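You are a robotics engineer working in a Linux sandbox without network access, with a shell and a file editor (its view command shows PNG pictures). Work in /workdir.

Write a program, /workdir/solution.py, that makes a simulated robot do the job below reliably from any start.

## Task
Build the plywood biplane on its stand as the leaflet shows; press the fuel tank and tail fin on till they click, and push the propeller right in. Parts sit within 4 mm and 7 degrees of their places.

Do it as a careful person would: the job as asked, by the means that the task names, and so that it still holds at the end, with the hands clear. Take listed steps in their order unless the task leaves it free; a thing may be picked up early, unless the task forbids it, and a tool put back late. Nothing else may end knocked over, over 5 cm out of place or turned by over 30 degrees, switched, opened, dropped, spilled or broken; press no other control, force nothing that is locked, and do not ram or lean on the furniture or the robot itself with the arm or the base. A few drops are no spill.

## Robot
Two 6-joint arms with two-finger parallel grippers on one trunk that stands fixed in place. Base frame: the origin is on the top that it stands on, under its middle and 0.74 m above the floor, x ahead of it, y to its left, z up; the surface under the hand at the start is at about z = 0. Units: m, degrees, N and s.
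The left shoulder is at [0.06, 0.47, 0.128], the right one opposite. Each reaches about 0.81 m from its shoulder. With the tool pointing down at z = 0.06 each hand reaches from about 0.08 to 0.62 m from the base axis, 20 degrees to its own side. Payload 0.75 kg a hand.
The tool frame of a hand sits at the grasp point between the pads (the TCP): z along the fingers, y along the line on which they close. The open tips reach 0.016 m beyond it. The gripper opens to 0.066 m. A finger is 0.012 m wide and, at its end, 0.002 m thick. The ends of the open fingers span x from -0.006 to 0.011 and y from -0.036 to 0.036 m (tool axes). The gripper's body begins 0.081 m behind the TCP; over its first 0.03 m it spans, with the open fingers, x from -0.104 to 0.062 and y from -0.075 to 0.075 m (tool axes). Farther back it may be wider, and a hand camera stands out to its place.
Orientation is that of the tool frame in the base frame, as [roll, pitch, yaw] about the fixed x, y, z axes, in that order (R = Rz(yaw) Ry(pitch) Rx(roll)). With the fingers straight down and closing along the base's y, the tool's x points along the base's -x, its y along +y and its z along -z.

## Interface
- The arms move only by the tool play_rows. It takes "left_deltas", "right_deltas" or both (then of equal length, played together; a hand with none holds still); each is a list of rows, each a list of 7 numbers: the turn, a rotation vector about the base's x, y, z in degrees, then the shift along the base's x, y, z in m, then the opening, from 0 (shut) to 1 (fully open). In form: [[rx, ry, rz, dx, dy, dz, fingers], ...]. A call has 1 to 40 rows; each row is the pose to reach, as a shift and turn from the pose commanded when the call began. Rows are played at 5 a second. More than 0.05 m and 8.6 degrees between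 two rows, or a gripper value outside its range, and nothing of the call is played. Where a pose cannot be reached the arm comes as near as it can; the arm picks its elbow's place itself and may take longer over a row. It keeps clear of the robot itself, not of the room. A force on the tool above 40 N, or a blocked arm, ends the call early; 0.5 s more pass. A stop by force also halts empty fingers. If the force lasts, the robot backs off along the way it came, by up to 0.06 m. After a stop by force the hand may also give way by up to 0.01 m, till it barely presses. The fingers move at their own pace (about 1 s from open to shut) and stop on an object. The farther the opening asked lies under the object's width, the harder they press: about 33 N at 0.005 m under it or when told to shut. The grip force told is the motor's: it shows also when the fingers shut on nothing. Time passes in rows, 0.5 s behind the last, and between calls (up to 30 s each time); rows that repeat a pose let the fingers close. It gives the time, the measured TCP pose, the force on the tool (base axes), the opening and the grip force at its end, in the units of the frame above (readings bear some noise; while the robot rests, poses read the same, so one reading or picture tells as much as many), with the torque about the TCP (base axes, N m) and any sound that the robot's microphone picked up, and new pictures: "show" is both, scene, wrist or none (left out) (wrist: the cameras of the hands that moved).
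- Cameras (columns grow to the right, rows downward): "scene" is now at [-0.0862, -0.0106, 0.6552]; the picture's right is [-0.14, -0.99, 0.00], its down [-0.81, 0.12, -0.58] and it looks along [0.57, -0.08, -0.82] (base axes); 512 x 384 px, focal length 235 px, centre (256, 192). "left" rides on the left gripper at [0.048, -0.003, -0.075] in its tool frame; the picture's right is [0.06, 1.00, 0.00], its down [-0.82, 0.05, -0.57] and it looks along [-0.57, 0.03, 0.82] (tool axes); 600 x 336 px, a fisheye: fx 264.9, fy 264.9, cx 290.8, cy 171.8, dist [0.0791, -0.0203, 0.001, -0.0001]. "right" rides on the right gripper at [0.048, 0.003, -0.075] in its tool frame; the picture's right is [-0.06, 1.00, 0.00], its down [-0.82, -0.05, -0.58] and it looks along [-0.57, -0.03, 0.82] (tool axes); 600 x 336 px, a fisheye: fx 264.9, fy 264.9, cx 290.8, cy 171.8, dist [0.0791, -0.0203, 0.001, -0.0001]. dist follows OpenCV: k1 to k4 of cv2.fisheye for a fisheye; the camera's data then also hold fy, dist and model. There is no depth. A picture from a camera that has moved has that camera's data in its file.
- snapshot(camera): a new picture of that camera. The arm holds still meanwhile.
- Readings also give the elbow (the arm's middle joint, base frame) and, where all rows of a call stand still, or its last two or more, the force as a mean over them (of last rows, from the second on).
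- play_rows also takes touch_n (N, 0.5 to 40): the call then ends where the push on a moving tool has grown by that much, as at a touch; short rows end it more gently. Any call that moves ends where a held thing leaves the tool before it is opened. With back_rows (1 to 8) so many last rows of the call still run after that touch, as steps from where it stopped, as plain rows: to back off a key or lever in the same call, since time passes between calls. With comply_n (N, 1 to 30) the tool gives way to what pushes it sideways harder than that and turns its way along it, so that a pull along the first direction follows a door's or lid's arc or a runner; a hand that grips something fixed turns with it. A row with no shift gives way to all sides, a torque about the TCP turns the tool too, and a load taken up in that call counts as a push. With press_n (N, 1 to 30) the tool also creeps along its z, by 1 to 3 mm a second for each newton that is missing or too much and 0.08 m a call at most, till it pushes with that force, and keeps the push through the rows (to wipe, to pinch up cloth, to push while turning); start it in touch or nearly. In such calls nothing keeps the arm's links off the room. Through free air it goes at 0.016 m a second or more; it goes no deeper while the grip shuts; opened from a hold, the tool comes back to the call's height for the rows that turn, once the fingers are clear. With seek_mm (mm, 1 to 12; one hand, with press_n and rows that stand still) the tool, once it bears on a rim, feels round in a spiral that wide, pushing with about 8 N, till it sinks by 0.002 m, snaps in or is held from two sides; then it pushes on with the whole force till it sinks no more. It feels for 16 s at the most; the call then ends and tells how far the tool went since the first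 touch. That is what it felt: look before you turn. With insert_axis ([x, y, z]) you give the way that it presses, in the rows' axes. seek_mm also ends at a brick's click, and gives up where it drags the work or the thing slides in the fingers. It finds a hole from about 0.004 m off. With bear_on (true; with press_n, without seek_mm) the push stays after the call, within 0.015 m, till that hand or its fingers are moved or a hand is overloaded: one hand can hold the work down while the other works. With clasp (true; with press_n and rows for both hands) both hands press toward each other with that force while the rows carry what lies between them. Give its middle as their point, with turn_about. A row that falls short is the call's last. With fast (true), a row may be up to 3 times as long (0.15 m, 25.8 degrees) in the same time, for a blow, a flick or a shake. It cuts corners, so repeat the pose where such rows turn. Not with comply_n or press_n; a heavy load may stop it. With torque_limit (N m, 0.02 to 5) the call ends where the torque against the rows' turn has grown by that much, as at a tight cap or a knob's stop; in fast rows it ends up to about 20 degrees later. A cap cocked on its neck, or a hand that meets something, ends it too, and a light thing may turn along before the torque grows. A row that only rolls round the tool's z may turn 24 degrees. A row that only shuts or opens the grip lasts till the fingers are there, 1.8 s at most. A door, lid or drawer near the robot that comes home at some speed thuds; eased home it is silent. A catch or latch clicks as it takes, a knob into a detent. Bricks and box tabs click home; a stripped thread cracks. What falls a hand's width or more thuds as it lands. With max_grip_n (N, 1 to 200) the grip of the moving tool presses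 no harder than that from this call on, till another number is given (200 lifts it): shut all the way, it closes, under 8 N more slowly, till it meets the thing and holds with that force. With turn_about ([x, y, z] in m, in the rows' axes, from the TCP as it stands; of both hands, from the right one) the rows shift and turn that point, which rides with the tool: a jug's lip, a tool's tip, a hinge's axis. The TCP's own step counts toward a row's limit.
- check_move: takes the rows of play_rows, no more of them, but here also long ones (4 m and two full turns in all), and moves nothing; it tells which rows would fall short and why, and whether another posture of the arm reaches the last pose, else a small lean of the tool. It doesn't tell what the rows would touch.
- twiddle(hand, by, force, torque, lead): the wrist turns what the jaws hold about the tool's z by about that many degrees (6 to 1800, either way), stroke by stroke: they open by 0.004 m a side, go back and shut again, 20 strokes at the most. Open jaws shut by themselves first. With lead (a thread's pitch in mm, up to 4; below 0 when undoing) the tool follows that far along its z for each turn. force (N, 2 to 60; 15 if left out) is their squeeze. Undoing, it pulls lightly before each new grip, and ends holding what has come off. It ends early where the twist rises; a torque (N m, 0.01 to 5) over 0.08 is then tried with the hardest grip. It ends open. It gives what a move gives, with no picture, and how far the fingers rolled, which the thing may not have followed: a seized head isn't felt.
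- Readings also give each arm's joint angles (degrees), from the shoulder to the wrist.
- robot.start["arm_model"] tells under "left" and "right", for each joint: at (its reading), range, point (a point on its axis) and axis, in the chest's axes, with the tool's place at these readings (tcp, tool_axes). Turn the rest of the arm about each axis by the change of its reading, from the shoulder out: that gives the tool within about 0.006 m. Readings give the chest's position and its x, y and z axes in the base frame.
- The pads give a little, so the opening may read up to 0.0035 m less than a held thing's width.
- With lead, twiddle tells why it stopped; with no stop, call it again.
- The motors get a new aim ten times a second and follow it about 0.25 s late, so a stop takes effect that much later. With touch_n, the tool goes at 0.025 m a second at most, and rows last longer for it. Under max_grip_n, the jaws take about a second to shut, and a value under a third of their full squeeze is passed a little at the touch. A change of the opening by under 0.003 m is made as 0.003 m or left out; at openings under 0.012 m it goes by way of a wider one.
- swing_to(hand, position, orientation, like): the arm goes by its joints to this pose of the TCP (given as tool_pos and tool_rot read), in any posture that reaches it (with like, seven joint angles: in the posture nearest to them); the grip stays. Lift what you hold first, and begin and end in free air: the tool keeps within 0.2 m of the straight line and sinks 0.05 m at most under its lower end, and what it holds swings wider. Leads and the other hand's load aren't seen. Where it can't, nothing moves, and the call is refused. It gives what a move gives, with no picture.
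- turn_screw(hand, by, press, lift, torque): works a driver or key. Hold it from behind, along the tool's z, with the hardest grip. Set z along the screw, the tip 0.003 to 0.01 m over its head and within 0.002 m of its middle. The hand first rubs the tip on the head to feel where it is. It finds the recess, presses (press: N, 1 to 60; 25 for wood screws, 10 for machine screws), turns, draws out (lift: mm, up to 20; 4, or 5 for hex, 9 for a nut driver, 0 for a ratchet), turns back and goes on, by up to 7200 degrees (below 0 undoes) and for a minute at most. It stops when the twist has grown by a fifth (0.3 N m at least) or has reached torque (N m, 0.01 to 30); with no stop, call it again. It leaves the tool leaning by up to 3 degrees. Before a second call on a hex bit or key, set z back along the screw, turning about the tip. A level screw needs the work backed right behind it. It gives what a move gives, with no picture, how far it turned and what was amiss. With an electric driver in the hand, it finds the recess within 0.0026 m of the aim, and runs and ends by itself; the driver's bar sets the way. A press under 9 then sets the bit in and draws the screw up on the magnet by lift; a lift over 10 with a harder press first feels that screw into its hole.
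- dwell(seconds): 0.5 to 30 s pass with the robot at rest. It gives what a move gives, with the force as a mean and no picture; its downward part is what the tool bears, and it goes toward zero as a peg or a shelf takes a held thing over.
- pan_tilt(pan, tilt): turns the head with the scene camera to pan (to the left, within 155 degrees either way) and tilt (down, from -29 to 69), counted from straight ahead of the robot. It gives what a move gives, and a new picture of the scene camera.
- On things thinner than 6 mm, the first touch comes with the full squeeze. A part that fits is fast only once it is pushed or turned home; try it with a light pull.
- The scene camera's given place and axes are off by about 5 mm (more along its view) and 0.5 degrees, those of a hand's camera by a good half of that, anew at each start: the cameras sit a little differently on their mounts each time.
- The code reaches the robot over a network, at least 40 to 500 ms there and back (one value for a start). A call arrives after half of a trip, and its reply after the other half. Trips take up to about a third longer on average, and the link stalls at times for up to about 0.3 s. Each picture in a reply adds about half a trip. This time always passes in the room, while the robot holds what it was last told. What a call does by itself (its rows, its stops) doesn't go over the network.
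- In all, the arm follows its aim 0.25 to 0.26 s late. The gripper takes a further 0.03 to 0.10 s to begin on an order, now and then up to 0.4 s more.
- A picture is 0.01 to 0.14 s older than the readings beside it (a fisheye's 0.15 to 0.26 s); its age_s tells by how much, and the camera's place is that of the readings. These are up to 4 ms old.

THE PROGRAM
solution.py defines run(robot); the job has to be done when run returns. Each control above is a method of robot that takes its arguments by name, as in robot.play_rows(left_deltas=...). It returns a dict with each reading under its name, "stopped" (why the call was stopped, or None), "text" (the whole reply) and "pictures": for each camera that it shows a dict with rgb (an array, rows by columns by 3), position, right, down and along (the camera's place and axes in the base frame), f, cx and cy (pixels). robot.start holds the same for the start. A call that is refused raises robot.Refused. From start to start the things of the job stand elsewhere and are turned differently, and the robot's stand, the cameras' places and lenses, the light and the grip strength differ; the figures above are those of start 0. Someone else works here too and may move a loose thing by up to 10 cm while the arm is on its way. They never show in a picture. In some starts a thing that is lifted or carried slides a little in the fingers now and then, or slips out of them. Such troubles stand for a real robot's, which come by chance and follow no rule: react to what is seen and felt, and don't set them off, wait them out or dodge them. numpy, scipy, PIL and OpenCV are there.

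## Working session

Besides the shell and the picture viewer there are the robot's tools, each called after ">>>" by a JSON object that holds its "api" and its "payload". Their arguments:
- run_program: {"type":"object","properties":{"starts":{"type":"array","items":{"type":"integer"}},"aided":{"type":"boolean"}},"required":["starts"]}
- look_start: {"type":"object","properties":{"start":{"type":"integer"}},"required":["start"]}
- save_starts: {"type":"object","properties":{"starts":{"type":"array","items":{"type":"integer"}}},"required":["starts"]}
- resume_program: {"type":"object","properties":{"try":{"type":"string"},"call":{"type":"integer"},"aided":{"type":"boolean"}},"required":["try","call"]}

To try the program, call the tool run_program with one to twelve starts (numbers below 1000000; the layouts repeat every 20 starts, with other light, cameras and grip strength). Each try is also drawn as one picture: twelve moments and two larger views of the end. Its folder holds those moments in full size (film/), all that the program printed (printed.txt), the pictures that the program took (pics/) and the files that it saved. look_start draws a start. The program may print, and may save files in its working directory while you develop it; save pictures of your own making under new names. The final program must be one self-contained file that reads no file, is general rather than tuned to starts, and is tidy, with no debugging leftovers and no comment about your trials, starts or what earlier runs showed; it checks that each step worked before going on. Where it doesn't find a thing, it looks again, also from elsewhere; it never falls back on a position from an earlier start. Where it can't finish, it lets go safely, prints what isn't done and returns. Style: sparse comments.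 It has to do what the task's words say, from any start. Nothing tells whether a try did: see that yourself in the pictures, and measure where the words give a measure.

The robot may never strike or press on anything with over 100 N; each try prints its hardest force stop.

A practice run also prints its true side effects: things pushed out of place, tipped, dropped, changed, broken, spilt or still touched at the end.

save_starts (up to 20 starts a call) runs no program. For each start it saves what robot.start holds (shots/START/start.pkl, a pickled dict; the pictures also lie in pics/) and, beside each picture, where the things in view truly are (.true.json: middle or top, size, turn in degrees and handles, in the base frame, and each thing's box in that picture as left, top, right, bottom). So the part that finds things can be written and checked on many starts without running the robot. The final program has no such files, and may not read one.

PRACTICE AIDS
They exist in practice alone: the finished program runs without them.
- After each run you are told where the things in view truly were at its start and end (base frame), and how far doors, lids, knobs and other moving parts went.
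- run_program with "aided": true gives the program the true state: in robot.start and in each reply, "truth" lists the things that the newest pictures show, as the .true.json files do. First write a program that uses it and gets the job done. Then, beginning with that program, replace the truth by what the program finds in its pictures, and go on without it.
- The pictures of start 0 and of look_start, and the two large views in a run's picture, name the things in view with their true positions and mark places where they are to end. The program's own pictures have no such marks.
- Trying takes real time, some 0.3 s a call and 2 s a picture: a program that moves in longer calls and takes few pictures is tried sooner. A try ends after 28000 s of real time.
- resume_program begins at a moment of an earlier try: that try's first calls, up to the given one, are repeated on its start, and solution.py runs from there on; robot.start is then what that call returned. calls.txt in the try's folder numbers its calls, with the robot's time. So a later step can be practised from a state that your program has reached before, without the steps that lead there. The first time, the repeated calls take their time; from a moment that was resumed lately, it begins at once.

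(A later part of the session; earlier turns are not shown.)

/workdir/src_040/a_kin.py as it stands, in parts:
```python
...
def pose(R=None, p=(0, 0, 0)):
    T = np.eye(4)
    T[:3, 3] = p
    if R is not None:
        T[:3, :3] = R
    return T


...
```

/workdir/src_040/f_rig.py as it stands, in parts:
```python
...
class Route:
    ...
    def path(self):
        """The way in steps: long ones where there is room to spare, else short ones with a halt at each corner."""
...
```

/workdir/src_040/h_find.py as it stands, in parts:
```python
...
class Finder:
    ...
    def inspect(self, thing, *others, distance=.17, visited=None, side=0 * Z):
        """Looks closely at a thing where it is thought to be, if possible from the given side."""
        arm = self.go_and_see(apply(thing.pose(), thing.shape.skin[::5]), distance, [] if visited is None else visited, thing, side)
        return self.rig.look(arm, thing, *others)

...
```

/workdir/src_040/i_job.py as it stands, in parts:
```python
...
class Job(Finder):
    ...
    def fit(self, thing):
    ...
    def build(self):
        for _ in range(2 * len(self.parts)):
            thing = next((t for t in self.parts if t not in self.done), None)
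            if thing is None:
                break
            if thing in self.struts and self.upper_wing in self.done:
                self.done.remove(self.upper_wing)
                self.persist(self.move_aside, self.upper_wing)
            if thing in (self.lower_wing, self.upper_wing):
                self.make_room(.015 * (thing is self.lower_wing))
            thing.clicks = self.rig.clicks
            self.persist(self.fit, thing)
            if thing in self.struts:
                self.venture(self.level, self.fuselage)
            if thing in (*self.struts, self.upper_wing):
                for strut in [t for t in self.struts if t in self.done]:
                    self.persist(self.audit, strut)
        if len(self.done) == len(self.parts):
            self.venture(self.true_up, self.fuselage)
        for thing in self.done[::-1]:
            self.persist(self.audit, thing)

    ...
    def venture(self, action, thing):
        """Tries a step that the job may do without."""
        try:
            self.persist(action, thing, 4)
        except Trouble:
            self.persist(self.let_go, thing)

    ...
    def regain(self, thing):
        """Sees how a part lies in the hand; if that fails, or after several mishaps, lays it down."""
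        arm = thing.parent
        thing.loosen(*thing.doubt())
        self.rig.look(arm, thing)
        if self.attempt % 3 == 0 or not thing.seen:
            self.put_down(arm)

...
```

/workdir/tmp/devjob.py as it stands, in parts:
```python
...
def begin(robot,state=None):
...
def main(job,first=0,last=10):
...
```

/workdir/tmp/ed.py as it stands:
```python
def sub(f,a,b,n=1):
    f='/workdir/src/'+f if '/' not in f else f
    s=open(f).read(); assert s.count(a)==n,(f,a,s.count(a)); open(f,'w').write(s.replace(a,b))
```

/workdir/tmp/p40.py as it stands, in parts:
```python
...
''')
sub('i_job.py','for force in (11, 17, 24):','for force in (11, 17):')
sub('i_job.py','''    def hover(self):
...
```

```bash
cd /workdir; cat src/d_world.py; sed -n 160,358p src/h_find.py
```

```text
from c_parts import *
# ---------------------------------------------------------------- pictures

def tones(rgb):
    v = np.log(rgb + 8.)
    return np.stack([v[..., 0] - v[..., 1], v[..., 2] - v[..., 1], v.mean(-1)], -1)


LEVELS = tones(np.stack(np.meshgrid(*[((np.arange(40) + .5) / 2.5) ** 2] * 3, indexing='ij'), -1).reshape(-1, 3)).astype(np.float32)


def colour_table(mat):
    """How unlike each colour is to each material, in a light that gives the mat this colour.

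    A second table also allows for warm shade and strong glare.
    """
    def unlike(shades):
        cost = np.inf
        for t in tones(np.minimum(shades, 255)).astype(np.float32):
            chroma = .045 + .085 * np.hypot(t[0], t[1]) + 2 * np.exp(-t[2])
            bleached = 7 * max(1 - abs(t[0] / tones(mat)[0]) / .7, 0) * (not strict)
            cost = np.minimum(cost, (LEVELS - t) ** 2 @ np.float32([chroma ** -2, chroma ** -2, .16 ** -2]) + bleached)
        return cost / 2

    strict, odd = [], []
    for colour, darkest, brightest in COLOURS.values():
        shades = np.outer(np.geomspace(darkest, brightest, 9), np.array(colour) * mat / COLOURS['mat'][0])
        sheen = np.maximum(shades.max(1, keepdims=True) - 230, 0) * .45 + shades.mean(1, keepdims=True) * .1
        odd.append(unlike(np.vstack([shades[:-1] * [.7, .6, .42], shades[-2] + np.outer((60, 95, 130), (.9, 1, 1.2))])) + 1.5)
        strict.append(unlike(np.vstack([shades, shades + sheen])))
    return np.transpose(strict), np.minimum(strict, odd).T


class Picture:
    def __init__(self, data, camera):
        self.camera, self.lens = camera, data.get('dist')
        self.f, self.c = data['f'], np.array([data['cx'], data['cy']]) - .5
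        self.image = cv2.GaussianBlur(np.asarray(data['rgb'], np.float32), (0, 0), .7)
        self.size = np.array(self.image.shape[1::-1])
        some = self.image[::3, ::3].reshape(-1, 3)
        tone, centre = tones(some), tones(camera.mat)
        for width in (.15, .09, .07):
            mat = (norm(tone[:, :2] - centre[:2], axis=1) < width) & (tone[:, 0] < -.08) & (tone[:, 2] > 4)
            centre = np.median(tone[mat], 0) if mat.any() else centre
        # A small patch of mat may lie in shadow, and says little about the light.
        trust, mat = min(4 * mat.mean(), 1), np.percentile(some[mat], 60, axis=0) if mat.sum() > 800 else camera.mat
        camera.level = camera.level or mat[1]
        mat = mat * (camera.level / mat[1]) ** (1 - trust)
        if camera.table is None or abs(np.log(mat / camera.mat)).max() > .12:
            camera.mat, camera.table = mat, colour_table(mat)
        self.table, self.lenient = camera.table

    def bend(self, a):
        return a * np.polyval([*self.lens[::-1], 1], a * a)

    def project(self, p):
        if self.lens is None:
            return p[..., :2] / np.maximum(p[..., 2:], 1e-3) * self.f + self.c
        r = np.hypot(p[..., 0], p[..., 1]) + 1e-12
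        return p[..., :2] * (self.f * self.bend(np.minimum(np.arctan2(r, p[..., 2]), 1.7)) / r)[..., None] + self.c

    def rays(self, uv):
        v = (uv - self.c) / self.f
        r, angles = norm(v, axis=-1) + 1e-12, np.linspace(0, 1.7, 400)
        a = np.arctan(r) if self.lens is None else np.interp(r, self.bend(angles), angles)
        return np.concatenate([v * (np.sin(a) / r)[..., None], np.cos(a)[..., None]], -1)

    def within(self, uv, rim=4):
        inside = ((uv > rim) & (uv < self.size - 1 - rim)).all(-1)
        return inside if self.lens is None else inside & (norm(uv - self.c, axis=-1) < 285)

    def sample(self, uv):
        flat = uv.reshape(len(uv), -1, 2).astype(np.float32)
        return cv2.remap(self.image, flat[..., 0], flat[..., 1], cv2.INTER_LINEAR, borderMode=cv2.BORDER_REPLICATE).reshape(*uv.shape[:-1], 3)

    @staticmethod
    def index(rgb):
        return (np.sqrt(rgb) * 2.5).astype(int) @ [1600, 40, 1]


class Outline:
    """Points on the edges of a thing that the camera should see, and the edges that the picture has near them."""

    def __init__(self, picture, view, own, others, centre, spacing=4.):
        bodies, eye, rows = own + others, view[:3, 3], []
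        for i, (s, T) in enumerate(own):
            v = (eye - T[:3, 3]) @ T[:3, :3] - s.p
            first, second = (v * s.n1).sum(1) > 0, (v * s.n2).sum(1) > 0
            k = np.flatnonzero((first != second) | (first & s.crease))
            M = inv(view) @ T
            p = apply(M, s.p[k])
            uv, depth = picture.project(p), norm(p, axis=1)
            t = (picture.project(p + 1e-4 * s.t[k] @ M[:3, :3].T) - uv) * 1e4
            scale = norm(t, axis=1) + 1e-9
            run = np.floor(np.cumsum(scale * s.gap[k]) / spacing)
            m = picture.within(uv) & (p[:, 2] > .005) & (np.diff(run, prepend=0) > 0) & (scale * depth > .25 * picture.f)
            rows.append((p[m], uv[m], (t / scale[:, None])[m], depth[m], s.line[k[m]] + 1000 * i))
        p, uv, t, depth, line = (np.concatenate(c) for c in zip(*rows))
        n = t[:, ::-1] * [1, -1]
        probes = picture.rays(uv[:, None] + n[:, None] * np.array([-2.6, -.15, .15, 2.6])[:, None]).reshape(-1, 3)
        far, body, material, normal = (a.reshape(len(p), 4, *a.shape[1:]) for a in cast(bodies, eye, probes @ view[:3, :3].T))
        mine = (body >= 0) & (body < len(own))

        def alike(a, b):
            return (material[:, a] == material[:, b]) & ((normal[:, a] * normal[:, b]).sum(1) > .75)

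        m = (far[:, 1:3].min(1) > depth - .8 * MM) & mine[:, 1:3].any(1) & ~alike(1, 2) & ~alike(0, 3)
        m &= ~((material == DARK) & ~mine & (far < depth[:, None])).any(1)
        self.picture, self.count = picture, m.sum()
        self.uv, self.n, self.t, self.depth, self.line = uv[m], n[m], t[m], depth[m], line[m]
        self.material, self.up, self.mine = material[m][:, ::3], normal[m][:, ::3, 2], mine[m][:, ::3]
        self.clean = (alike(0, 1) & alike(2, 3))[m]
        self.plain = (self.material[:, 0] != self.material[:, 1]) | (abs(self.up[:, 0] - self.up[:, 1]) > .5)
        slope = np.stack([((picture.project(p[m] + 1e-5 * a) - self.uv) * self.n).sum(1) * 1e5 for a in view[:3, :3]], 1)
        self.slope = np.c_[slope, np.cross(apply(view, p[m]) - centre, slope)]

    def search(self, reach):
        s = np.arange(-reach - 2.5, reach + 2.6, .5)
        uv = self.uv[:, None, None] + self.n[:, None, None] * s[:, None, None] + self.t[:, None, None] * np.array([-1.2, 0, 1.2])[:, None]
        rgb = self.picture.sample(uv).mean(2)
        step = rgb[:, 6:-2] - rgb[:, 2:-6]
        size = norm(step, axis=2)
        contrast = size / np.sqrt(rgb[:, 4:-4].mean(2) + 20)
        index, floor = Picture.index(rgb), np.where(self.mine, .1, .4)
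        worth = contrast ** 2 / (contrast ** 2 + 1.)
        for side, cut in enumerate((slice(0, -8), slice(8, None))):
            unlike = self.picture.lenient[index[:, cut], self.material[:, side, None]]
            worth = worth * (floor[:, side, None] + (1 - floor[:, side, None]) / (1 + (unlike / 4) ** 2))
        light = np.log(np.array([np.mean(c[0]) for c in COLOURS.values()])[self.material] * (.55 + .45 * np.maximum(self.up, 0))) @ [-1, 1]
        worth = np.where(step.sum(2) * light[:, None] < -.4 * abs(step.sum(2)), worth * .3, worth)
        a, b, c = size[:, :-2], size[:, 1:-1], size[:, 2:]
        worth = np.where((b >= a) & (b > c), worth[:, 1:-1], 0)
        place = s[5:-5] + .25 * np.clip((a - c) / np.minimum(a - 2 * b + c, -1e-6), -1, 1)
        best = np.argsort(-worth, axis=1)[:, :2 + int(reach / 6)]
        self.worth, self.place = np.take_along_axis(worth, best, 1), np.take_along_axis(place, best, 1)
        crowd = np.bincount(self.line)[self.line]
        self.weight = np.where(self.clean, 1, .2) / (.3 ** 2 + crowd * (.15 ** 2 + (.07 * MM * self.picture.f / self.depth) ** 2))
        self.vote = np.where(self.clean, 1, .4) * np.where(self.plain, 1, .3)

    def pull(self, motions, radius):
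        """For each trial motion and point: how well it finds an edge, and where."""
        w = self.worth * np.exp(-.5 * ((self.place - (motions @ self.slope.T)[..., None]) / radius) ** 2)
        return w.sum(-1), (w * self.place).sum(-1) / (w.sum(-1) + 1e-9)

    def equations(self, motions, radius):
        found, place = self.pull(motions, radius)
        w = found / (found + .15) * (self.weight if radius < 1.5 else self.vote * min(1, 60 / self.count) / radius ** 2)
        weighted = w[:, None] * self.slope.T
        return weighted @ self.slope, (weighted @ place[..., None])[..., 0]

    def support(self, motions, radius=1.):
        found = self.pull(motions, radius)[0]
        return np.minimum(found / .5, 1) @ self.vote / self.vote.sum()


class Fit:
    """The pose near the expected one at which a thing's edges lie best on the picture's."""

    def __init__(self, picture, own, others, centre, cov):
        view, stiff = picture.camera.pose(), np.linalg.inv(cov)
        noise = np.random.default_rng(0).normal(size=(150, 6)) @ np.linalg.cholesky(cov).T
        self.motion, self.support, self.score, self.count, self.information = np.zeros(6), 0, 0, 0, np.zeros((6, 6))
        for narrowing in (1, .3, .08, .02):
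            M = nudged(pose(p=centre), self.motion) @ pose(p=-centre)
            edges = Outline(picture, view, [(s, M @ T) for s, T in own], others, centre + self.motion[:3])
            if edges.count < 12:
                self.support = self.score = self.count = 0
                return
            sigma = narrowing * np.sqrt(((edges.slope @ cov) * edges.slope).sum(1).mean())
            edges.search(np.clip(round(3 * sigma), 3, 45))
            trials = np.vstack([np.zeros(6), noise[:int(min(150, 6 * sigma ** 2))] * narrowing * 1.2])
            for radius in [*np.geomspace(max(sigma / 2.5, 1.6), 1.6, 2 + int(min(sigma / 2, 4))), 1.1, .9]:
                H, b = edges.equations(trials, radius)
                trials = np.linalg.solve(H + stiff, (b - stiff @ self.motion)[..., None])[..., 0]
                total = trials + self.motion
                score = edges.support(trials, radius) - .15 / min(edges.count, 60) * ((total @ stiff) * total).sum(1)
                keep = np.argsort(-score)[:max(4, len(trials) // 2)]
                trials, H, score = trials[keep], H[keep], score[keep]
            self.motion, self.information, self.count = self.motion + trials[0], H[0], edges.count
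            self.support, self.score = edges.support(trials[:1])[0], score[0]
            if abs(edges.slope @ trials[0]).max() < 2.5:
                return


# ---------------------------------------------------------------- what is known of the room

class Thing:
    """Something with an uncertain pose on its parent."""

    def __init__(self, world, name, T, cov, parent=None):
        self.world, self.name, self.T, self.parent = world, name, T, parent
        self.shape, self.at = SHAPES.get(name), world.add(self, cov)
        self.fit, self.seen, self.found = None, False, True

    def pose(self):
        return self.T if self.parent is None else self.parent.pose() @ self.T

    def centre(self):
        return apply(self.pose(), self.shape.mid)

    def bodies(self):
        return [(self.shape, self.pose())] if self.shape and self.known() else []

    def known(self):
        return self.found and (self.parent is None or self.parent.known())

    def on(self, other):
        return self.parent is not None and (self.parent is other or self.parent.on(other))

    def marks(self, camera):
        """The bodies whose edges this camera is to follow."""
        return self.bodies() if self.name != 'leaflet' else []

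    def frame(self):
        return about(self.pose()[:3, 3]) @ np.kron(np.eye(2), np.eye(3) if self.parent is None else self.parent.pose()[:3, :3])

    def jacobian(self):
        J = np.zeros((6, len(self.world.cov))) if self.parent is None else self.parent.jacobian()
        J[:, self.at] += self.frame()
        return J

    def correct(self, x):
        self.T = nudged(self.T, x)

    def loosen(self, cov, frame=None):
        """Adds uncertainty that is given in the axes of a frame and about its origin."""
        frame = self.pose() if frame is None else frame
        A = np.linalg.solve(self.frame(), about(frame[:3, 3]) @ np.kron(np.eye(2), frame[:3, :3]))
        self.world.cov[self.at, self.at] += A @ cov @ A.T

    def doubt(self):
        """How it may have moved unnoticed: a covariance and its frame."""
        if self.parent is None:
            loose = self.shape.radius < .1 or self.name.endswith('wing')
            return spread(np.array([3, 3, 1 if loose else .01]), np.array([2, 2, 4] if loose else [.02, .02, 1.5])), pose(p=self.pose()[:3, 3])
        if self.parent.shape is None:
            return spread(np.array([1.5, .5, 1.5]), np.array([1.5, 4, 1.5])), self.parent.pose() @ pose(p=PAD)
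        return spread(1.5, 2), self.pose()

    def reset(self, T, cov, parent=None):
        self.T, self.parent, P = T, parent, self.world.cov
        P[self.at], P[:, self.at] = 0, 0
        P[self.at, self.at] = cov

    def relax(self, T, cov, keep):
        """Forgets part of what is known of how it lies within its play round T."""
        self.T, P = nudged(T, keep * between(T, self.T)), self.world.cov
        P[self.at] *= keep
        P[:, self.at] *= keep
        P[self.at, self.at] += (1 - keep ** 2) * cov

    def attach(self, parent, relabel=np.eye(4)):
        T, J, F = self.pose() @ relabel, self.jacobian(), np.eye(len(self.world.cov))
        self.T, self.parent = T if parent is None else inv(parent.pose()) @ T, parent
        F[self.at] = np.linalg.solve(self.frame(), J if parent is None else J - parent.jacobian())
        self.world.cov = F @ self.world.cov @ F.T


class Camera(Thing):
    mat, table, level = np.array(COLOURS['mat'][0], float), None, None

    @staticmethod
    def stated(data):
        U, _, V = np.linalg.svd(np.array([data['right'], data['down'], data['along']], float).T)
        return pose(U @ V, data['position'])


class World:
    def __init__(self):
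        self.things, self.cov, self.mat = [], np.zeros((0, 0)), np.array([[-.02, -.62], [.67, .56]])

    def add(self, thing, cov):
        n = len(self.cov)
        self.cov = np.pad(self.cov, (0, len(cov)))
        self.cov[n:, n:] = cov
        self.things.append(thing)
        return slice(n, n + len(cov))

    def bodies(self, *without):
        return [b for t in self.things if t not in without for b in t.bodies()]

    def correct(self, x):
        for thing in self.things:
            thing.correct(x[thing.at])

    def relation(self, thing, other, point):
        """How the errors move one thing against another, about a point."""
        return about(-point) @ (thing.jacobian() - other.jacobian())

    def constrain(self, G, error, cov):
        gain = self.cov @ G.T @ np.linalg.inv(G @ self.cov @ G.T + cov)
        self.correct(gain @ error)
        self.cov = self.cov - gain @ G @ self.cov

    def observe(self, picture, focus=()):
        """Fits the things in view one by one, the surest first, and then all together."""
        camera, queue, seen = picture.camera, [], []
        for thing in self.things:
            thing.fit, thing.seen = None, False
            own = thing.marks(camera)
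            if own:
                p = np.vstack([apply(inv(camera.pose()) @ T, s.skin[::3]) for s, T in own])
                uv = picture.project(p)
                uv = uv[picture.within(uv, -15) & (p[:, 2] > 0)]
                extent = np.ptp(uv, axis=0).mean() if len(uv) > 4 else 0
                if extent > (8 if thing in focus else 28):
                    queue.append((thing is not camera.parent, thing in focus and thing.shape.radius < .08, -extent, len(queue), thing))
        before, moved = self.cov.copy(), np.zeros(len(self.cov))

        def parts(thing):
            own = thing.marks(camera)
            centre = np.mean([apply(T, s.mid) for s, T in own], 0)
            return own, self.bodies(thing), centre, self.relation(thing, camera, centre)

        for *_, thing in sorted(queue):
            own, others, centre, G = parts(thing)
            S = G @ self.cov @ G.T + spread(.03, .02)
            fit = Fit(picture, own, others, centre, S)
            for scale, enough in ((1, .93), (9, .65)) if thing in focus else ():
                if fit.support > enough:
                    break
                calm, (cov, frame) = self.cov.copy(), thing.doubt()
                thing.loosen(cov * scale, frame)
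                wider = G @ self.cov @ G.T + spread(.03, .02)
                second = Fit(picture, own, others, centre, wider)
                if second.score > max(fit.score + .05, .5) and second.count > .6 * fit.count:
                    fit, S, before = second, wider, before + self.cov - calm
                else:
                    self.cov = calm
            thing.fit, thing.seen = fit, fit.support > (.45 if thing in focus else .55)
            if thing.seen:
                gain = self.cov @ G.T @ np.linalg.inv(S)
                self.correct(gain @ fit.motion)
                moved += gain @ fit.motion
                self.cov = self.cov - gain @ (S - np.linalg.inv(np.linalg.inv(S) + fit.information / 3)) @ gain.T
                seen.append(thing)
        rows = []
        for thing in seen:
            own, others, centre, G = parts(thing)
            edges = Outline(picture, camera.pose(), own, others, centre, 3.)
            if edges.count > 10:
                edges.search(3)
                rows.append((edges, G))
        x, gain = np.zeros(len(before)), np.eye(len(before))
        for radius in (1.2, 1., .8, .8):
            H, b = np.zeros_like(before), np.zeros_like(x)
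            for edges, G in rows:
                Hk, bk = edges.equations((G @ x)[None], radius)
                H, b = H + G.T @ Hk[0] @ G, b + G.T @ bk[0]
            gain = np.linalg.inv(np.eye(len(x)) + before @ H)
            x = gain @ (before @ b - moved)
        self.correct(x)
        self.cov = (gain @ before + before @ gain.T) / 2
        return results


class Finder:
    """Keeps track of the things of the job."""

    def __init__(self, rig):
        self.rig, self.world = rig, rig.world
        self.furniture = {name: self.missing(name) for name in ('stand', 'wing board', 'fuselage board', 'leaflet')}
        self.parts = [self.missing(name) for name in STEPS]
        self.find_furniture(Picture(rig.robot.start['pictures']['scene'], rig.head))

    def missing(self, name):
        thing = Thing(self.world, name, pose(), spread(1, 1))
        thing.found = False
        return thing

    def identify(self, thing, search, ups, hunches=(), least=.55):
        """Takes the best fitting of the search's candidates for the thing, if one is good enough."""
        search.cargo = [(p.shape, inv(thing.pose()) @ p.pose()) for p in self.parts if p.found and p.on(thing)]
        if not thing.T[:3, 3].any():
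            search.cargo = [(SHAPES[name], T) for name, T in HOLDERS.get(thing.name, [])[:3]]
        found = [c for c in search.candidates(thing.name, ups, hunches)
                 if c[0] > least and c[2] > .3 and c[3] > .6 and -.015 < apply(c[4], thing.shape.corners)[:, 2].min() < .15]
        if not found:
            return False
        *_, T, fit = max(found, key=lambda c: c[0] ** 2 * c[1])
        thing.reset(T, spread(30, 20) if thing in self.parts else spread(np.array([30, 30, .1]), np.array([.1, .1, 10])))
        thing.found = thing.seen = True
        G = self.world.relation(thing, search.picture.camera, thing.centre())
        self.world.constrain(G, np.zeros(6), np.linalg.inv(fit.information / 4 + np.linalg.inv(spread(15, 10))))
        search.update()
        return True

    def fill(self, board):
        """Supposes that the parts which are still missing are in the board's holders."""
        supposed = []
        for name, T in HOLDERS.get(board.name, []):
            thing = next((p for p in self.parts if p.name == name and not p.found), None)
            if thing and gap([(thing.shape, board.pose() @ T)], [b for p in self.parts for b in p.bodies()], MM) >= MM:
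                thing.reset(T, spread(np.array([1, 1, .4]), np.array([.5, .5, .8])), board)
                thing.found = True
                supposed.append(thing)
        return supposed

    def find_furniture(self, picture):
        lost = [t for t in self.furniture.values() if not t.seen and (t.name != 'leaflet' or not t.found)]
        before = [(t.found, t.T) for t in lost]
        for thing in lost:
            thing.found = False
        search = Search(picture, self.world) if lost else None
        for thing, (found, T) in zip(lost, before):
            if thing.name == 'leaflet':
                self.identify(thing, search, [], [pose(rz(a * DEG), (x, y, 0)) for x in np.arange(.47, .67, .03)
                                                  for y in np.arange(-.24, .25, .04) for a in (-105, -90, -75)])
            elif self.identify(thing, search, [Z], [T] * found):
                if not found and self.fill(thing):
                    search.update()
            else:
                thing.found = found

    def survey(self):
        rig = self.rig
        for arm in rig.arms:
            if not arm.looks:
                rig.calibrate(arm)
        for pan, tilt in HEAD_POSES:
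            self.clear_view()
            self.find_furniture(rig.look_round(pan, tilt))
            if all(t.found for t in self.furniture.values()):
                break
        # The wall on the left leaves a margin beside the boards.
        rig.wall = max([rig.wall] + [apply(T, s.corners)[:, 1].max() + .13 for name in HOLDERS for s, T in self.furniture[name].bodies()])
        self.world.mat[:, 1] = rig.wall - 1.2, rig.wall - .02
        for name in ('fuselage board', 'wing board', 'stand'):
            board = self.furniture[name]
            if not board.found:
                raise Trouble('the %s is not to be seen' % name)
            held = [p for p in self.parts if p.parent is board]
            self.inspect(board, *held, distance=.25)
            if not board.seen:
                self.look_over()
                self.inspect(board, *held, distance=.25)
            for part in held:
                part.found = part.seen
        for part in self.parts:
            if not part.found:
                self.search(part)

    def clear_view(self):
        for arm in self.rig.arms:
            self.rig.park(arm)

    def viewpoint(self, points, distance, arms, visited, thing, side):
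        """An arm, and a pose from which its camera has a good view of the points."""
        rig, options, centre = self.rig, [], points.mean(0)
        for arm in arms:
            eye = arm.camera.T[:3, 3]
            for yaw, lean in itertools.product(range(0, 360, 15), (0, 15, 30, 45)):
                R = rz(yaw * DEG) @ DOWN @ ry(-lean * DEG)
                T = pose(R, centre - R @ (eye + SIGHT * distance))
                cost = strain(arm, [T]) * .7 + abs(lean - 15) / 40 + norm(ik(arm.side, T) - arm.q) * .3 + 4 * (R @ SIGHT) @ side
                options.append((cost + sum(3 * np.exp(-(norm(apply(T, eye) - v) / distance * 1.5) ** 2) for v in visited), arm, T))
        best, others = (np.inf, None, None), self.world.bodies(thing, *rig.arms)
        for cost, arm, T in sorted(options, key=lambda o: o[0]):
            if cost >= best[0]:
                break
            eye = apply(T, arm.camera.T[:3, 3])
            far = norm(points - eye, axis=1)
            cost += 4 * (cast(others, eye, (points - eye) / far[:, None])[0] < far - 3 * MM).mean()
            if cost < best[0] and rig.room(arm, ik(arm.side, T), others + (thing.bodies() if thing else []), .021, WIDEST) > .02:
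                best = cost, arm, T
        if best[1] is None and distance > .26:
            raise Trouble('no place to look from')
        return best[1:] if best[1] else self.viewpoint(points, distance + .04, arms, visited, thing, side)

    def go_and_see(self, points, distance, visited, thing=None, side=0 * Z):
        rig = self.rig
        arm, T = self.viewpoint(points, distance, [a for a in rig.arms if not a.held], visited, thing, side)
        rig.park(rig.other(arm))
        rig.travel(arm, T)
        rig.fingers(arm, WIDEST)
        visited.append(arm.camera.pose()[:3, 3])
        return arm

    def inspect(self, thing, *others, distance=.17, visited=None, side=0 * Z):
        """Looks closely at a thing where it is thought to be, if possible from the given side."""
        arm = self.go_and_see(apply(thing.pose(), thing.shape.skin[::5]), distance, [] if visited is None else visited, thing, side)
        return self.rig.look(arm, thing, *others)

    def rest(self, thing):
        """A loose part touches what is under it."""
        points = apply(thing.pose(), thing.shape.corners)
        under = [b for t in self.furniture.values() for b in t.bodies()]
        height = np.min([points[:, 2]] + [s.pieces[0].distance(apply(inv(T), points)) for s, T in under], 0)
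        if abs(height.min()) < 8 * MM:
            G = about(-points[height.argmin()])[2:3] @ thing.jacobian()
            self.world.constrain(G, -height.min(keepdims=True), np.eye(1) * (.7 * MM) ** 2)
            up = max((thing.pose()[:3, :3] @ up for up in rests(thing.name)), key=lambda up: up[2])
            if up[2] > np.cos(10 * DEG) and gap(thing.bodies(), self.world.bodies(thing), 3 * MM) > 2 * MM:
                self.world.constrain(thing.jacobian()[3:5], np.cross(up, Z)[:2], np.eye(2) * (.7 * DEG) ** 2)

    def recognise(self, thing, picture, visited):
        """Searches a close picture for a part, and confirms it from another side."""
        search = Search(picture, self.world)
        if not (self.identify(thing, search, rests(thing.name), least=.7) or self.identify(thing, search, ANY_WAY, least=.5)):
            return False
        self.rest(thing)
        for _ in range(3):
            picture = self.inspect(thing, distance=.11 + thing.shape.radius, visited=visited)
            if thing.seen and thing.fit.support > .65:
                self.rest(thing)
                return True
            thing.found = False
            if not self.identify(thing, Search(picture, self.world), rests(thing.name) + ANY_WAY, [thing.pose()], .5):
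                break
        thing.found = False
        return False

    def look_over(self):
        self.clear_view()
        for pan, tilt in HEAD_POSES:
            self.find_furniture(self.rig.look_round(pan, tilt))
            if all(t.seen for t in self.furniture.values() if t.name != 'leaflet'):
                break

    def locate(self, thing):
        """Looks for a part where it was, then there again if what it lay on has been moved, then all over."""
        for _ in range(thing.found * (1 + (thing.parent is not None))):
            self.inspect(thing)
            if thing.seen:
                return
            if thing.parent is not None:
                self.look_over()
        self.search(thing)

    def search(self, thing):
        """Finds a part: where the head sees something of its colour, or else by going over the table."""
        last, visited = thing.centre() if thing.T[:3, 3].any() else self.furniture['wing board'].centre(), []
        thing.found = False
        for pan, tilt in HEAD_POSES[:2]:
            self.clear_view()
            picture = self.rig.look_round(pan, tilt)
            self.find_furniture(picture)
            for point, _ in Search(picture, self.world).blobs(thing.shape)[:3]:
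                if self.search_at(thing, point, visited):
                    return
        for point in sorted(np.array(list(itertools.product((.12, .27, .42), np.arange(-.52, .5, .165), [0]))), key=lambda p: norm(p - last)):
            if self.search_at(thing, point, visited):
                return
        raise Trouble('the %s is not to be found' % thing.name)

    def search_at(self, thing, point, visited):
        try:
            arm = self.go_and_see(np.array([point + .01 * Z]), .21, visited)
            return self.recognise(thing, self.rig.look(arm), visited)
        except Trouble:
            thing.found = False
            return False
```

```bash
cd /workdir; for r in runs/03[3-8]_* runs/040_*; do [ -f $r/log.txt ] && grep -H 'TROUBLE' $r/log.txt | sed 's/runs.//; s/.log.txt:/ /' ; done | awk '{ $3=""; print }' | cut -c1-100 | grep -v '^035_start120\|^036_start149\|^038_start182' 
```

```text
034_start102 198  TROUBLE the strut is not home
034_start102 247  TROUBLE no way to pick the fin up
034_start102 250  TROUBLE no way to pick the fin up
034_start102 283  TROUBLE a move ended early: stopped in row 9 (left hand): the held thing left the 
034_start102 426  TROUBLE a move ended early: stopped in row 9 (left hand): the held thing left the 
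034_start105 240  TROUBLE the upper wing is not where it should be
034_start105 249  TROUBLE the upper wing is not where it should be
034_start105 258  TROUBLE the upper wing is not where it should be
034_start105 282  TROUBLE a move ended early: stopped in row 26 (left hand): the held thing left the
034_start107 121  TROUBLE a move ended early: stopped in row 10 (right hand): the held thing left th
034_start109 80  TROUBLE a move ended early: stopped in row 7 (left hand): the held thing left the t
034_start81 210  TROUBLE the strut is not where it should be
034_start81 226  TROUBLE the lower wing is not where it should be
034_start94 81  TROUBLE a move ended early: stopped in row 8 (left hand): the held thing left the to
034_start94 301  TROUBLE a move ended early: stopped in row 6 (left hand): the held thing left the t
034_start94 370  TROUBLE the fin is not where it should be
034_start94 411  TROUBLE the fin is not where it should be
034_start94 429  TROUBLE the fin is not where it should be
034_start99 375  TROUBLE no free way for the left arm
034_start99 381  TROUBLE no free way for the left arm
034_start99 387  TROUBLE no free way for the left arm
035_start122 85  TROUBLE a move ended early: stopped in row 11 (left hand): the held thing left the 
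035_start122 105  TROUBLE a move ended early: stopped in row 8 (left hand): the held thing left the 
035_start123 128  TROUBLE a move ended early: stopped in row 11 (left hand): the held thing left the
035_start134 326  TROUBLE a move ended early: stopped in row 5 (left hand): the force on the tool pa
035_start134 365  TROUBLE a move ended early: stopped in row 8 (left hand): the force on the tool pa
035_start134 388  TROUBLE the fuselage is not where it should be
035_start134 486  TROUBLE the propeller is not where it should be
035_start134 521  TROUBLE no way to pick the propeller up
035_start134 524  TROUBLE no way to pick the propeller up
035_start134 527  TROUBLE no way to pick the propeller up
035_start134 530  TROUBLE no way to pick the propeller up
035_start134 533  TROUBLE no way to pick the propeller up
035_start134 536  TROUBLE no way to pick the propeller up
035_start134 539  TROUBLE no way to pick the propeller up
035_start134 542  TROUBLE no way to pick the propeller up
035_start134 545  TROUBLE no way to pick the propeller up
035_start134 545  TROUBLE giving up on the propeller
035_start135 115  TROUBLE a move ended early: stopped in row 9 (left hand): the held thing left the 
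036_start134 220  TROUBLE a move ended early: stopped in row 9 (left hand): the held thing left the 
036_start141 228  TROUBLE a move ended early: stopped in row 7 (left hand): the held thing left the 
036_start153 74  TROUBLE the undercarriage is not where it should be
036_start155 304  TROUBLE no free way for the left arm
036_start156 195  TROUBLE the strut has turned in the fingers
036_start156 283  TROUBLE the tank is not where it should be
036_start156 342  TROUBLE the tank is not where it should be
036_start157 320  TROUBLE no free way for the left arm
036_start157 325  TROUBLE no free way for the left arm
037_start161 209  TROUBLE the strut is not where it should be
037_start161 227  TROUBLE the strut has turned in the fingers
037_start166 273  TROUBLE the upper wing is not home
037_start166 357  TROUBLE a move ended early: stopped in row 12 (left hand): the held thing left the
037_start166 486  TROUBLE the propeller has turned in the fingers
037_start169 256  TROUBLE the tank is not where it should be
037_start177 254  TROUBLE the tank is not where it should be
037_start177 364  TROUBLE the fin is not where it should be
037_start180 100  TROUBLE a move ended early: stopped in row 5 (left hand): the held thing left the 
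038_start185 79  TROUBLE a move ended early: stopped in row 10 (left hand): the held thing left the 
038_start198 286  TROUBLE the upper wing is not home
040_start200 173  TROUBLE the strut has turned in the fingers
040_start200 365  TROUBLE the fin has turned in the fingers
040_start200 478  TROUBLE the fin is not where it should be
040_start200 501  TROUBLE a move ended early: out of reach
040_start200 610  TROUBLE the fuselage is not where it should be
040_start200 628  TROUBLE the fuselage is not where it should be
040_start200 642  TROUBLE the fuselage is not where it should be
040_start200 675  TROUBLE a move ended early: out of reach
040_start200 677  TROUBLE a move ended early: out of reach
040_start200 722  TROUBLE the fuselage is not where it should be
040_start200 756  TROUBLE the fuselage is not where it should be
040_start200 799  TROUBLE the fuselage is not where it should be
040_start200 823  TROUBLE the fuselage is not where it should be
040_start200 868  TROUBLE no way to pick the propeller up
040_start200 868  TROUBLE giving up on the propeller
040_start202 269  TROUBLE the strut does not go on
040_start202 347  TROUBLE the upper wing is not home
040_start203 285  TROUBLE the tank is not where it should be
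040_start206 311  TROUBLE a move ended early: stopped in row 4 (left hand): the held thing left the 
040_start212 311  TROUBLE the upper wing is not home
040_start216 192  TROUBLE the lower wing is not where it should be
```

```bash
cd /workdir/tmp; python3 - <<'E'
from ed import sub
f='i_job'
import inspect; print(inspect.getsource(sub))
E
sed -n 1,253p ../src/f_rig.py
```

```text
def sub(f,a,b,n=1):
    f='/workdir/src/'+f if '/' not in f else f
    s=open(f).read(); assert s.count(a)==n,(f,a,s.count(a)); open(f,'w').write(s.replace(a,b))

from e_arm import *
# ---------------------------------------------------------------- moving

WIDEST, FRONT = .066, .65
SAG = np.array([0, -.1, -.15, -.5, -.39, 0]) * DEG
STOPS = np.array([[-174, -103, 3, -174, -125, -174], [174, 69.5, 177, 174, 125.5, 174]]) * DEG
FRICTION = np.array([.3, .6, .5, .25, .25, .35]) * DEG
STIFFNESS = np.array([43, 170, 170, 40, 30, 11])
SIGNS = np.array(np.meshgrid(1, *[[1, -1]] * 5)).reshape(6, -1).T
PARKED = {side: np.array([yaw, -8, 97, 0, 91, yaw]) * DEG for side, yaw in (('left', -28), ('right', 28))}
POLE = Shape(Hull([(x - .4 * z * .3, y, z) for x, y in disc(52, 8, 0) for z in (0, 600)], 'grey'), step=30 * MM)
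FOOT = Shape(Prism('z', 0, 22, [disc(108, 8, 0)], 'dark', 'dark', True), Prism('z', 0, 190, [disc(72, 8, 0)], 'dark', 'dark', True), step=30 * MM)
FEET = [(FOOT, pose(p=s * [1, 1, 0])) for s in SHOULDER.values()]
# The robot refuses to take a hand into this zone round either foot.
GUARD = Shape(Prism('z', 0, 108, [disc(116, 16, 0)], 'dark', 'dark', True), step=30 * MM)
FIXTURES, GUARDS = FEET + [(POLE, pose())], [(GUARD, T) for _, T in FEET]


def limbs(side, q):
    """Centres of balls, 45 mm in radius, along the arm."""
    T, points, _ = chain(side, q)
    u, upper = np.linspace(0, 1, 7)[:, None], rz(q[0]) @ ry(q[1]) @ (UPPER_ARM * Z)
    return np.vstack([points[1] + upper * u[3:], points[2] + (points[3] - points[2]) * u, points[3] + T[:3, 2] * .05])


def reachable(q, slack=0.):
    return bool((q > LOWEST - slack).all() and (q < HIGHEST + slack).all())


class Route:
    """Finds joint angles from where an arm is to a goal that keep clear of everything."""

    OFF = [(0, 0), (.03, 0), (0, .04), (.07, 0), (.04, .06), (.12, 0), (.08, .1), (.19, 0)]

    def __init__(self, rig, arm, goal):
        self.rig, self.arm, self.start, self.goal = rig, arm, arm.q + arm.bias, goal
        self.obstacles, self.load = rig.world.bodies(arm, arm.held), arm.held and (arm.held.shape, arm.held.T)
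        self.ends = [(fk(arm.side, q), self.room(q, .02)) for q in (self.start, goal)]
        self.trees = [[self.start]], [[goal]]

    def room(self, q, limit):
        return self.rig.room(self.arm, q, self.obstacles, limit, load=self.load, partner=self.rig.other(self.arm).q)

    def steps(self, nodes, fineness=1):
        path = []
        for a, b in zip(nodes, nodes[1:]):
            d = between(fk(self.arm.side, a), fk(self.arm.side, b))
            n = int(fineness * max(norm(d[:3]) / .02, abs(b - a).max() / (4 * DEG))) + 1
            path += [a + (b - a) * (k + 1) / n for k in range(n)]
        return path

    def free(self, nodes, margin):
        """Whether a way keeps the margin, or near its ends about as much room as there is there."""
        for fineness in (1, 3):
            for q in np.random.default_rng(0).permutation(self.steps(nodes, fineness)):
                T = fk(self.arm.side, q)
                need = min(margin, *(g - 2 * MM + 6 * margin * max(norm(between(E, T) * [1, 1, 1, .1, .1, .1]) - .025, 0) for E, g in self.ends))
                if self.room(q, need + MM) < need:
                    return False
        return True

    def away(self, q, up, back):
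        moved = ik(self.arm.side, shifted(fk(self.arm.side, q) @ pose(p=-back * Z), up * Z))
        return moved if reachable(moved) and abs(moved - q).max() < 50 * DEG else q - np.array([0, 2.2, -.7, 0, 0, 0]) * (up + back)

    def plain(self):
        """Ways that step up or back at both ends; where there is little room, those that don't come last."""
        def cost(pair):
            return np.sum(pair) + sum(g < .01 and not any(step) for step, (_, g) in zip(pair, self.ends))

        vias = [(cost(pair), pair, []) for pair in itertools.product(self.OFF, self.OFF)]
        vias += [(cost((step, step)) + .5, (step, step), [PARKED[self.arm.side]]) for step in self.OFF]
        for _, (first, last), middle in sorted(vias, key=lambda via: via[0]):
            nodes = [self.away(self.start, *first), *middle, self.away(self.goal, *last)]
            if all(reachable(q, 8 * DEG) for q in nodes):
                yield [self.start, *nodes, self.goal]

    def explored(self, margin, rounds):
        """Grows a tree of free moves from each end till their nearest branches can be linked."""
        rng = self.rig.rng
        for k in range(rounds):
            tree = self.trees[k % 2]
            base = self.away(tree[rng.integers(len(tree))][-1], *rng.uniform(0, .06, 2) * rng.integers(2))
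            q = np.clip(base + rng.normal(size=6) * [.3, .3, .4, .4, .4, .7] * rng.uniform(.1, 1), LOWEST, HIGHEST)
            branch = min(tree, key=lambda b: norm(b[-1] - q))
            if self.free([branch[-1], q], margin):
                tree.append(branch + [q])
                out, back = (min(t, key=lambda b: norm(b[-1] - q)) for t in self.trees)
                if self.free([out[-1], back[-1]], margin):
                    nodes = out + back[::-1]
                    for i in range(len(nodes) - 3, 1, -1):
                        if self.free([nodes[i - 1], nodes[i + 1]], margin):
                            del nodes[i]
                    return nodes

    def path(self):
        """The way in steps: long ones where there is room to spare, else short ones with a halt at each corner."""
        for margin, rounds in ((.025, 100), (.012, 300), (.004, 1500)):
            nodes = next((way for way in self.plain() if self.free(way, margin)), None) or self.explored(margin, rounds)
            if nodes:
                path = self.steps(nodes if margin > .02 else np.repeat(nodes, 2, axis=0))
                return path[:3] + path[3:-4:1 + (margin > .02)] + path[3:][-4:] + path[-1:] * 2
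        raise Trouble('no free way for the %s arm' % self.arm.side)


class Rig:
    def __init__(self, robot):
        self.robot, self.world, self.wall, self.clicks, self.boldness = robot, World(), .565, 0, 0
        self.rng = np.random.default_rng(0)
        self.arms = [Arm(self.world, side, robot.start) for side in ('left', 'right')]
        self.stated = Camera.stated(robot.start['pictures']['scene'])
        self.head = Camera(self.world, 'head', self.stated, spread(5, .5))
        for arm in self.arms:
            arm.command, arm.adrift, arm.opening, arm.trim = arm.tool, True, WIDEST, np.array([0, -.24, -.06, 0, 0, 0]) * DEG

    def other(self, arm):
        return self.arms[arm is self.arms[0]]

    def call(self, control, **arguments):
        reply = getattr(self.robot, control)(**arguments)
        for arm in self.arms:
            if arm.side + '_tool_pos' in reply:
                arm.read(reply)
        self.clicks += any(sound in reply['text'].partition('heard')[2] for sound in ('snap', 'click'))
        return reply

    def snapshot(self, arm):
        return Picture(self.call('snapshot', camera=arm.side)['pictures'][arm.side], arm.camera)

    def look(self, arm, *focus):
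        picture = self.snapshot(arm)
        self.world.observe(picture, focus)
        arm.looks += arm.seen
        return picture

    def calibrate(self, arm):
        """Finds how a camera sits on its hand: what changes in the picture as the fingers shut gives their outline."""
        self.anchor(arm)
        before = self.snapshot(arm).image
        self.fingers(arm, .02)
        picture, centre = self.snapshot(arm), apply(arm.pose(), PAD)
        change = np.log((picture.image + 10) / (before + 10))
        moved = np.clip(norm(change - np.median(change, (0, 1)), axis=2) / .12 - .5, 0, 1)
        moved = cv2.erode(cv2.medianBlur(moved, 5), np.ones((3, 3)))[..., None]
        picture.image = np.float32(moved * COLOURS['dark'][0] + (1 - moved) * arm.camera.mat)
        G = self.world.relation(arm, arm.camera, centre)
        fit = Fit(picture, arm.bodies()[:2], [], centre, G @ self.world.cov @ G.T + spread(.03, .02))
        if fit.support > .55:
            self.world.constrain(G, fit.motion, np.linalg.inv(fit.information / 15 + np.linalg.inv(spread(30, 10))))
        self.fingers(arm, WIDEST)
        self.look(arm)

    def look_round(self, pan, tilt):
        data = self.call('pan_tilt', pan=pan, tilt=tilt)['pictures']['scene']
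        self.head.T, self.stated = Camera.stated(data) @ inv(self.stated) @ self.head.T, Camera.stated(data)
        self.head.loosen(spread(1.5, .2))
        picture = Picture(data, self.head)
        self.world.observe(picture)
        return picture

    def aim(self, arm, q, lead=0):
        """The pose to command so that the arm truly comes to rest at the joint angles q."""
        load = gravity_torques(arm.side, q)
        return fk(arm.side, np.clip(q - arm.error[:6] - arm.error[6:12] * load - arm.error[12:] + SAG * load + arm.trim + lead, *STOPS))

    def anchor(self, arm):
        """The arm's command; if that isn't known exactly, it gets one where it stands."""
        if arm.adrift:
            T = self.aim(arm, arm.q + arm.bias)
            with contextlib.suppress(self.robot.Refused):
                reply = self.call('swing_to', hand=arm.side, position=T[:3, 3].tolist(), like=arm.joints,
                                  orientation=Rotation.from_matrix(T[:3, :3]).as_euler('xyz', degrees=True).tolist())
                arm.command, arm.adrift = arm.tool if reply['stopped'] else T, bool(reply['stopped'])
        return arm.command

    def play(self, arm, poses):
        rows = []
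        for A, B in zip([self.anchor(arm), *poses], poses):
            d = between(A, B)
            n = int(max(norm(d[:3]) / .048, norm(d[3:]) / (8.3 * DEG))) + 1
            rows += [nudged(A, d * (k + 1) / n) for k in range(n)]
        for k in range(0, len(rows), 40):
            steps = np.array([between(arm.command, T) for T in rows[k:k + 40]])
            deltas = np.c_[steps[:, 3:] / DEG, steps[:, :3], [arm.opening / WIDEST] * len(steps)].tolist()
            reply = self.call('play_rows', **{arm.side + '_deltas': deltas}, show='none')
            arm.command = rows[k + len(steps) - 1]
            if reply['stopped'] or any('out of reach' in key for key in reply):
                arm.command, arm.adrift = arm.tool, True
                raise Trouble('a move ended early: %s' % (reply['stopped'] or 'out of reach'))

    def fingers(self, arm, opening):
        arm.opening = min(opening, WIDEST)
        for _ in range(3 * (abs(arm.width - arm.opening) > 1.5 * MM)):
            width = arm.width
            self.play(arm, [self.anchor(arm)] * 3)
            if abs(arm.width - arm.opening) < 1.5 * MM or abs(arm.width - width) < .3 * MM:
                break

    def follow(self, arm, poses, point=PAD, pushes=None, tail=6):
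        """Leads the tool through true poses, with a point of it pushing with the given forces.

        Moving joints are led by their friction, and the others are shaken by as much so that they don't stick.
        """
        last, rows, n = arm.q + arm.bias, [], len(poses) + tail
        for k in range(n):
            i = min(k, len(poses) - 1)
            q = ik(arm.side, poses[i])
            T, points, axes = chain(arm.side, q)
            J = np.cross(axes, apply(T, point) - points)
            if k == 0:
                signs = SIGNS[norm((SIGNS * FRICTION) @ J, axis=1).argmin()]
            moving, last = np.clip((q - last) / (.5 * FRICTION), -1, 1), q
            shake = 1.2 * signs * (-1) ** (k // 2) * min(1, (n - 1 - k) / max(tail / 2, 1))
            strain = 0 if pushes is None else J @ pushes[i] / STIFFNESS
            rows.append(self.aim(arm, q, strain + FRICTION * (.7 * moving + (1 - abs(moving)) * shake)))
        self.play(arm, rows)

    def glide(self, arm, T, speed=.025, tail=2):
        start, d = arm.pose(), between(arm.pose(), T)
        n = int(max(norm(d[:3]), norm(d[3:]) * .1) / speed * 5) + 1
        self.follow(arm, [nudged(start, d * (k + 1) / n) for k in range(n)], tail=tail)

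    def settle(self, arm, T, tolerance, point=PAD, tries=3):
        """Comes to rest with a point of the tool within the tolerance, if it can."""
        for _ in range(tries):
            self.glide(arm, T, tail=10)
            arm.trim = np.clip(arm.trim + .2 * (ik(arm.side, T) - arm.q - arm.bias), -.6 * DEG, .6 * DEG)
            if norm(apply(arm.pose(), point) - apply(T, point)) < tolerance:
                break

    def room(self, arm, q, obstacles, limit, width=None, load=None, partner=None):
        """The least gap, up to the limit, between an arm with its load and all else."""
        T, balls, width = fk(arm.side, q), limbs(arm.side, q), arm.width if width is None else width
        own = hand(T, width) + ([(load[0], T @ load[1])] if load else [])
        corners = np.vstack([apply(B, s.corners) for s, B in own])
        far = np.maximum(corners.max(0), balls.max(0) + .045)
        limit = min(limit, corners[:, 2].min(), balls[:, 2].min() - .045, 4 * (self.wall - far[1]), FRONT - far[0])
        if partner is not None:
            its = limbs(self.other(arm).side, partner)
            limit = min(limit, norm(balls[:, None] - its, axis=2).min() - .09, norm(corners[:, None] - its, axis=2).min() - .045)
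        for shape, B in obstacles:
            if shape.hi[2] > .1 or shape is PALM:
                limit = min(limit, shape.nearest(apply(inv(B), balls), limit + .045) - .045)
        if min(norm(corners - B[:3, 3] - .05 * Z, axis=1).min() for _, B in GUARDS) < .2:
            limit = gap(hand(self.aim(arm, q), width), GUARDS, limit - self.boldness) + self.boldness
        return gap(own, obstacles + FIXTURES, limit)

    def travel(self, arm, T):
        self.play(arm, [self.aim(arm, q) for q in Route(self, arm, ik(arm.side, T)).path()])

    def park(self, arm):
        if abs(arm.q + arm.bias - PARKED[arm.side]).max() > 6 * DEG:
            self.travel(arm, fk(arm.side, PARKED[arm.side]))
```

```bash
cd /workdir/tmp; python3 - <<'E'
from ed import sub
f='i_job.py'
sub(f,"""            if thing in (*self.struts, self.upper_wing):
                for strut""","""            if thing is self.fin and (inv(self.stand.pose()) @ thing.pose())[2, 2] < np.cos(2.5 * DEG):
                self.venture(self.true_up, self.fuselage)
            if thing in (*self.struts, self.upper_wing):
                for strut""")
sub(f,'''        """Sees how a part lies in the hand; if that fails, or after several mishaps, lays it down."""''','''        """Sees how a part lies in the hand; if that isn't plain, or after several mishaps, lays it down."""''')
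sub(f,"if self.attempt % 3 == 0 or not thing.seen:","if self.attempt % 3 == 0 or not thing.seen or thing.fit.support < .75:")
E
cd /workdir; cat tmp/dev_solution.py; cat > solution.py <<'E'
import sys; sys.path[:0]=['/workdir/tmp']
from devjob import *
def run(robot):
    job=begin(robot,'040_start200/state_9.pkl')
    job.venture(job.true_up, job.fuselage)
    main(job)
E
grep -n saved runs/040_start200/log.txt
```

```text
import sys; sys.path[:0]=['/workdir/tmp']
from devjob import *
def run(robot):
    main(begin(robot))
42:58 0 saved 0 call 58
64:88 0 saved 1 call 88
92:124 0 saved 2 call 124
116:158 0 saved 3 call 158
153:203 0 saved 4 call 203
174:232 0 saved 5 call 232
202:267 0 saved 6 call 267
231:305 0 saved 7 call 305
257:340 0 saved 8 call 340
437:569 0 saved 9 call 569
```

>>> {"api": "resume_program", "payload": {"try": "040_start200", "call": 569}}

```text
start 200: the program ran to its end; ended at 1549 s after 142 calls; force stops 0; side effects: none; picture: runs/041_start200/film.png
truly, at the start (base frame, m): biplane stand middle [0.252, -0.013, 0.041], turned 118.0 degrees; undercarriage middle [0.281, -0.161, 0.036], turned 176.0 degrees; lower wing middle [0.275, 0.263, 0.028], turned -91.0 degrees; fuselage middle [0.29, -0.547, 0.035], turned -94.0 degrees; wing strut middle [0.247, -0.376, 0.036], turned -93.0 degrees; wing strut middle [0.244, -0.414, 0.036], turned -93.0 degrees; upper wing middle [0.348, 0.262, 0.028], turned -91.0 degrees; tailplane middle [0.206, 0.336, 0.028], turned -91.0 degrees; propeller middle [0.258, -0.452, 0.043], turned -3.0 degrees; fuel tank middle [0.135, 0.202, 0.007], turned 89.0 degrees; tail fin middle [0.203, 0.177, 0.038], turned -1.0 degrees; wing parts board middle [0.28, 0.263, 0.013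], turned -91.0 degrees; biplane leaflet middle [0.534, -0.045, 0.133], turned -93.0 degrees; fuselage parts board middle [0.293, -0.363, 0.025], turned -93.0 degrees
truly, at the end (base frame, m): biplane stand middle [0.252, -0.017, 0.041], turned 116.0 degrees; undercarriage middle [0.275, -0.006, 0.043], turned 116.0 degrees; lower wing middle [0.275, -0.006, 0.063], turned -63.0 degrees; fuselage middle [0.25, -0.019, 0.101], turned 117.0 degrees; wing strut middle [0.24, 0.064, 0.092], turned -63.0 degrees; wing strut middle [0.31, -0.076, 0.092], turned -63.0 degrees; upper wing middle [0.275, -0.006, 0.121], turned -63.0 degrees; tailplane middle [0.189, -0.05, 0.095], turned 117.0 degrees; propeller middle [0.319, 0.017, 0.086], turned 117.0 degrees; fuel tank middle [0.275, -0.006, 0.131], turned -63.0 degrees; tail fin middle [0.187, -0.051, 0.12], turned 117.0 degrees; fuselage parts board middle [0.292, -0.363, 0.025], turned -93.0 degrees; wing parts board middle [0.28, 0.263, 0.013], turned -91.0 degrees; biplane leaflet middle [0.534, -0.045, 0.133], turned -93.0 degrees
done 10
```

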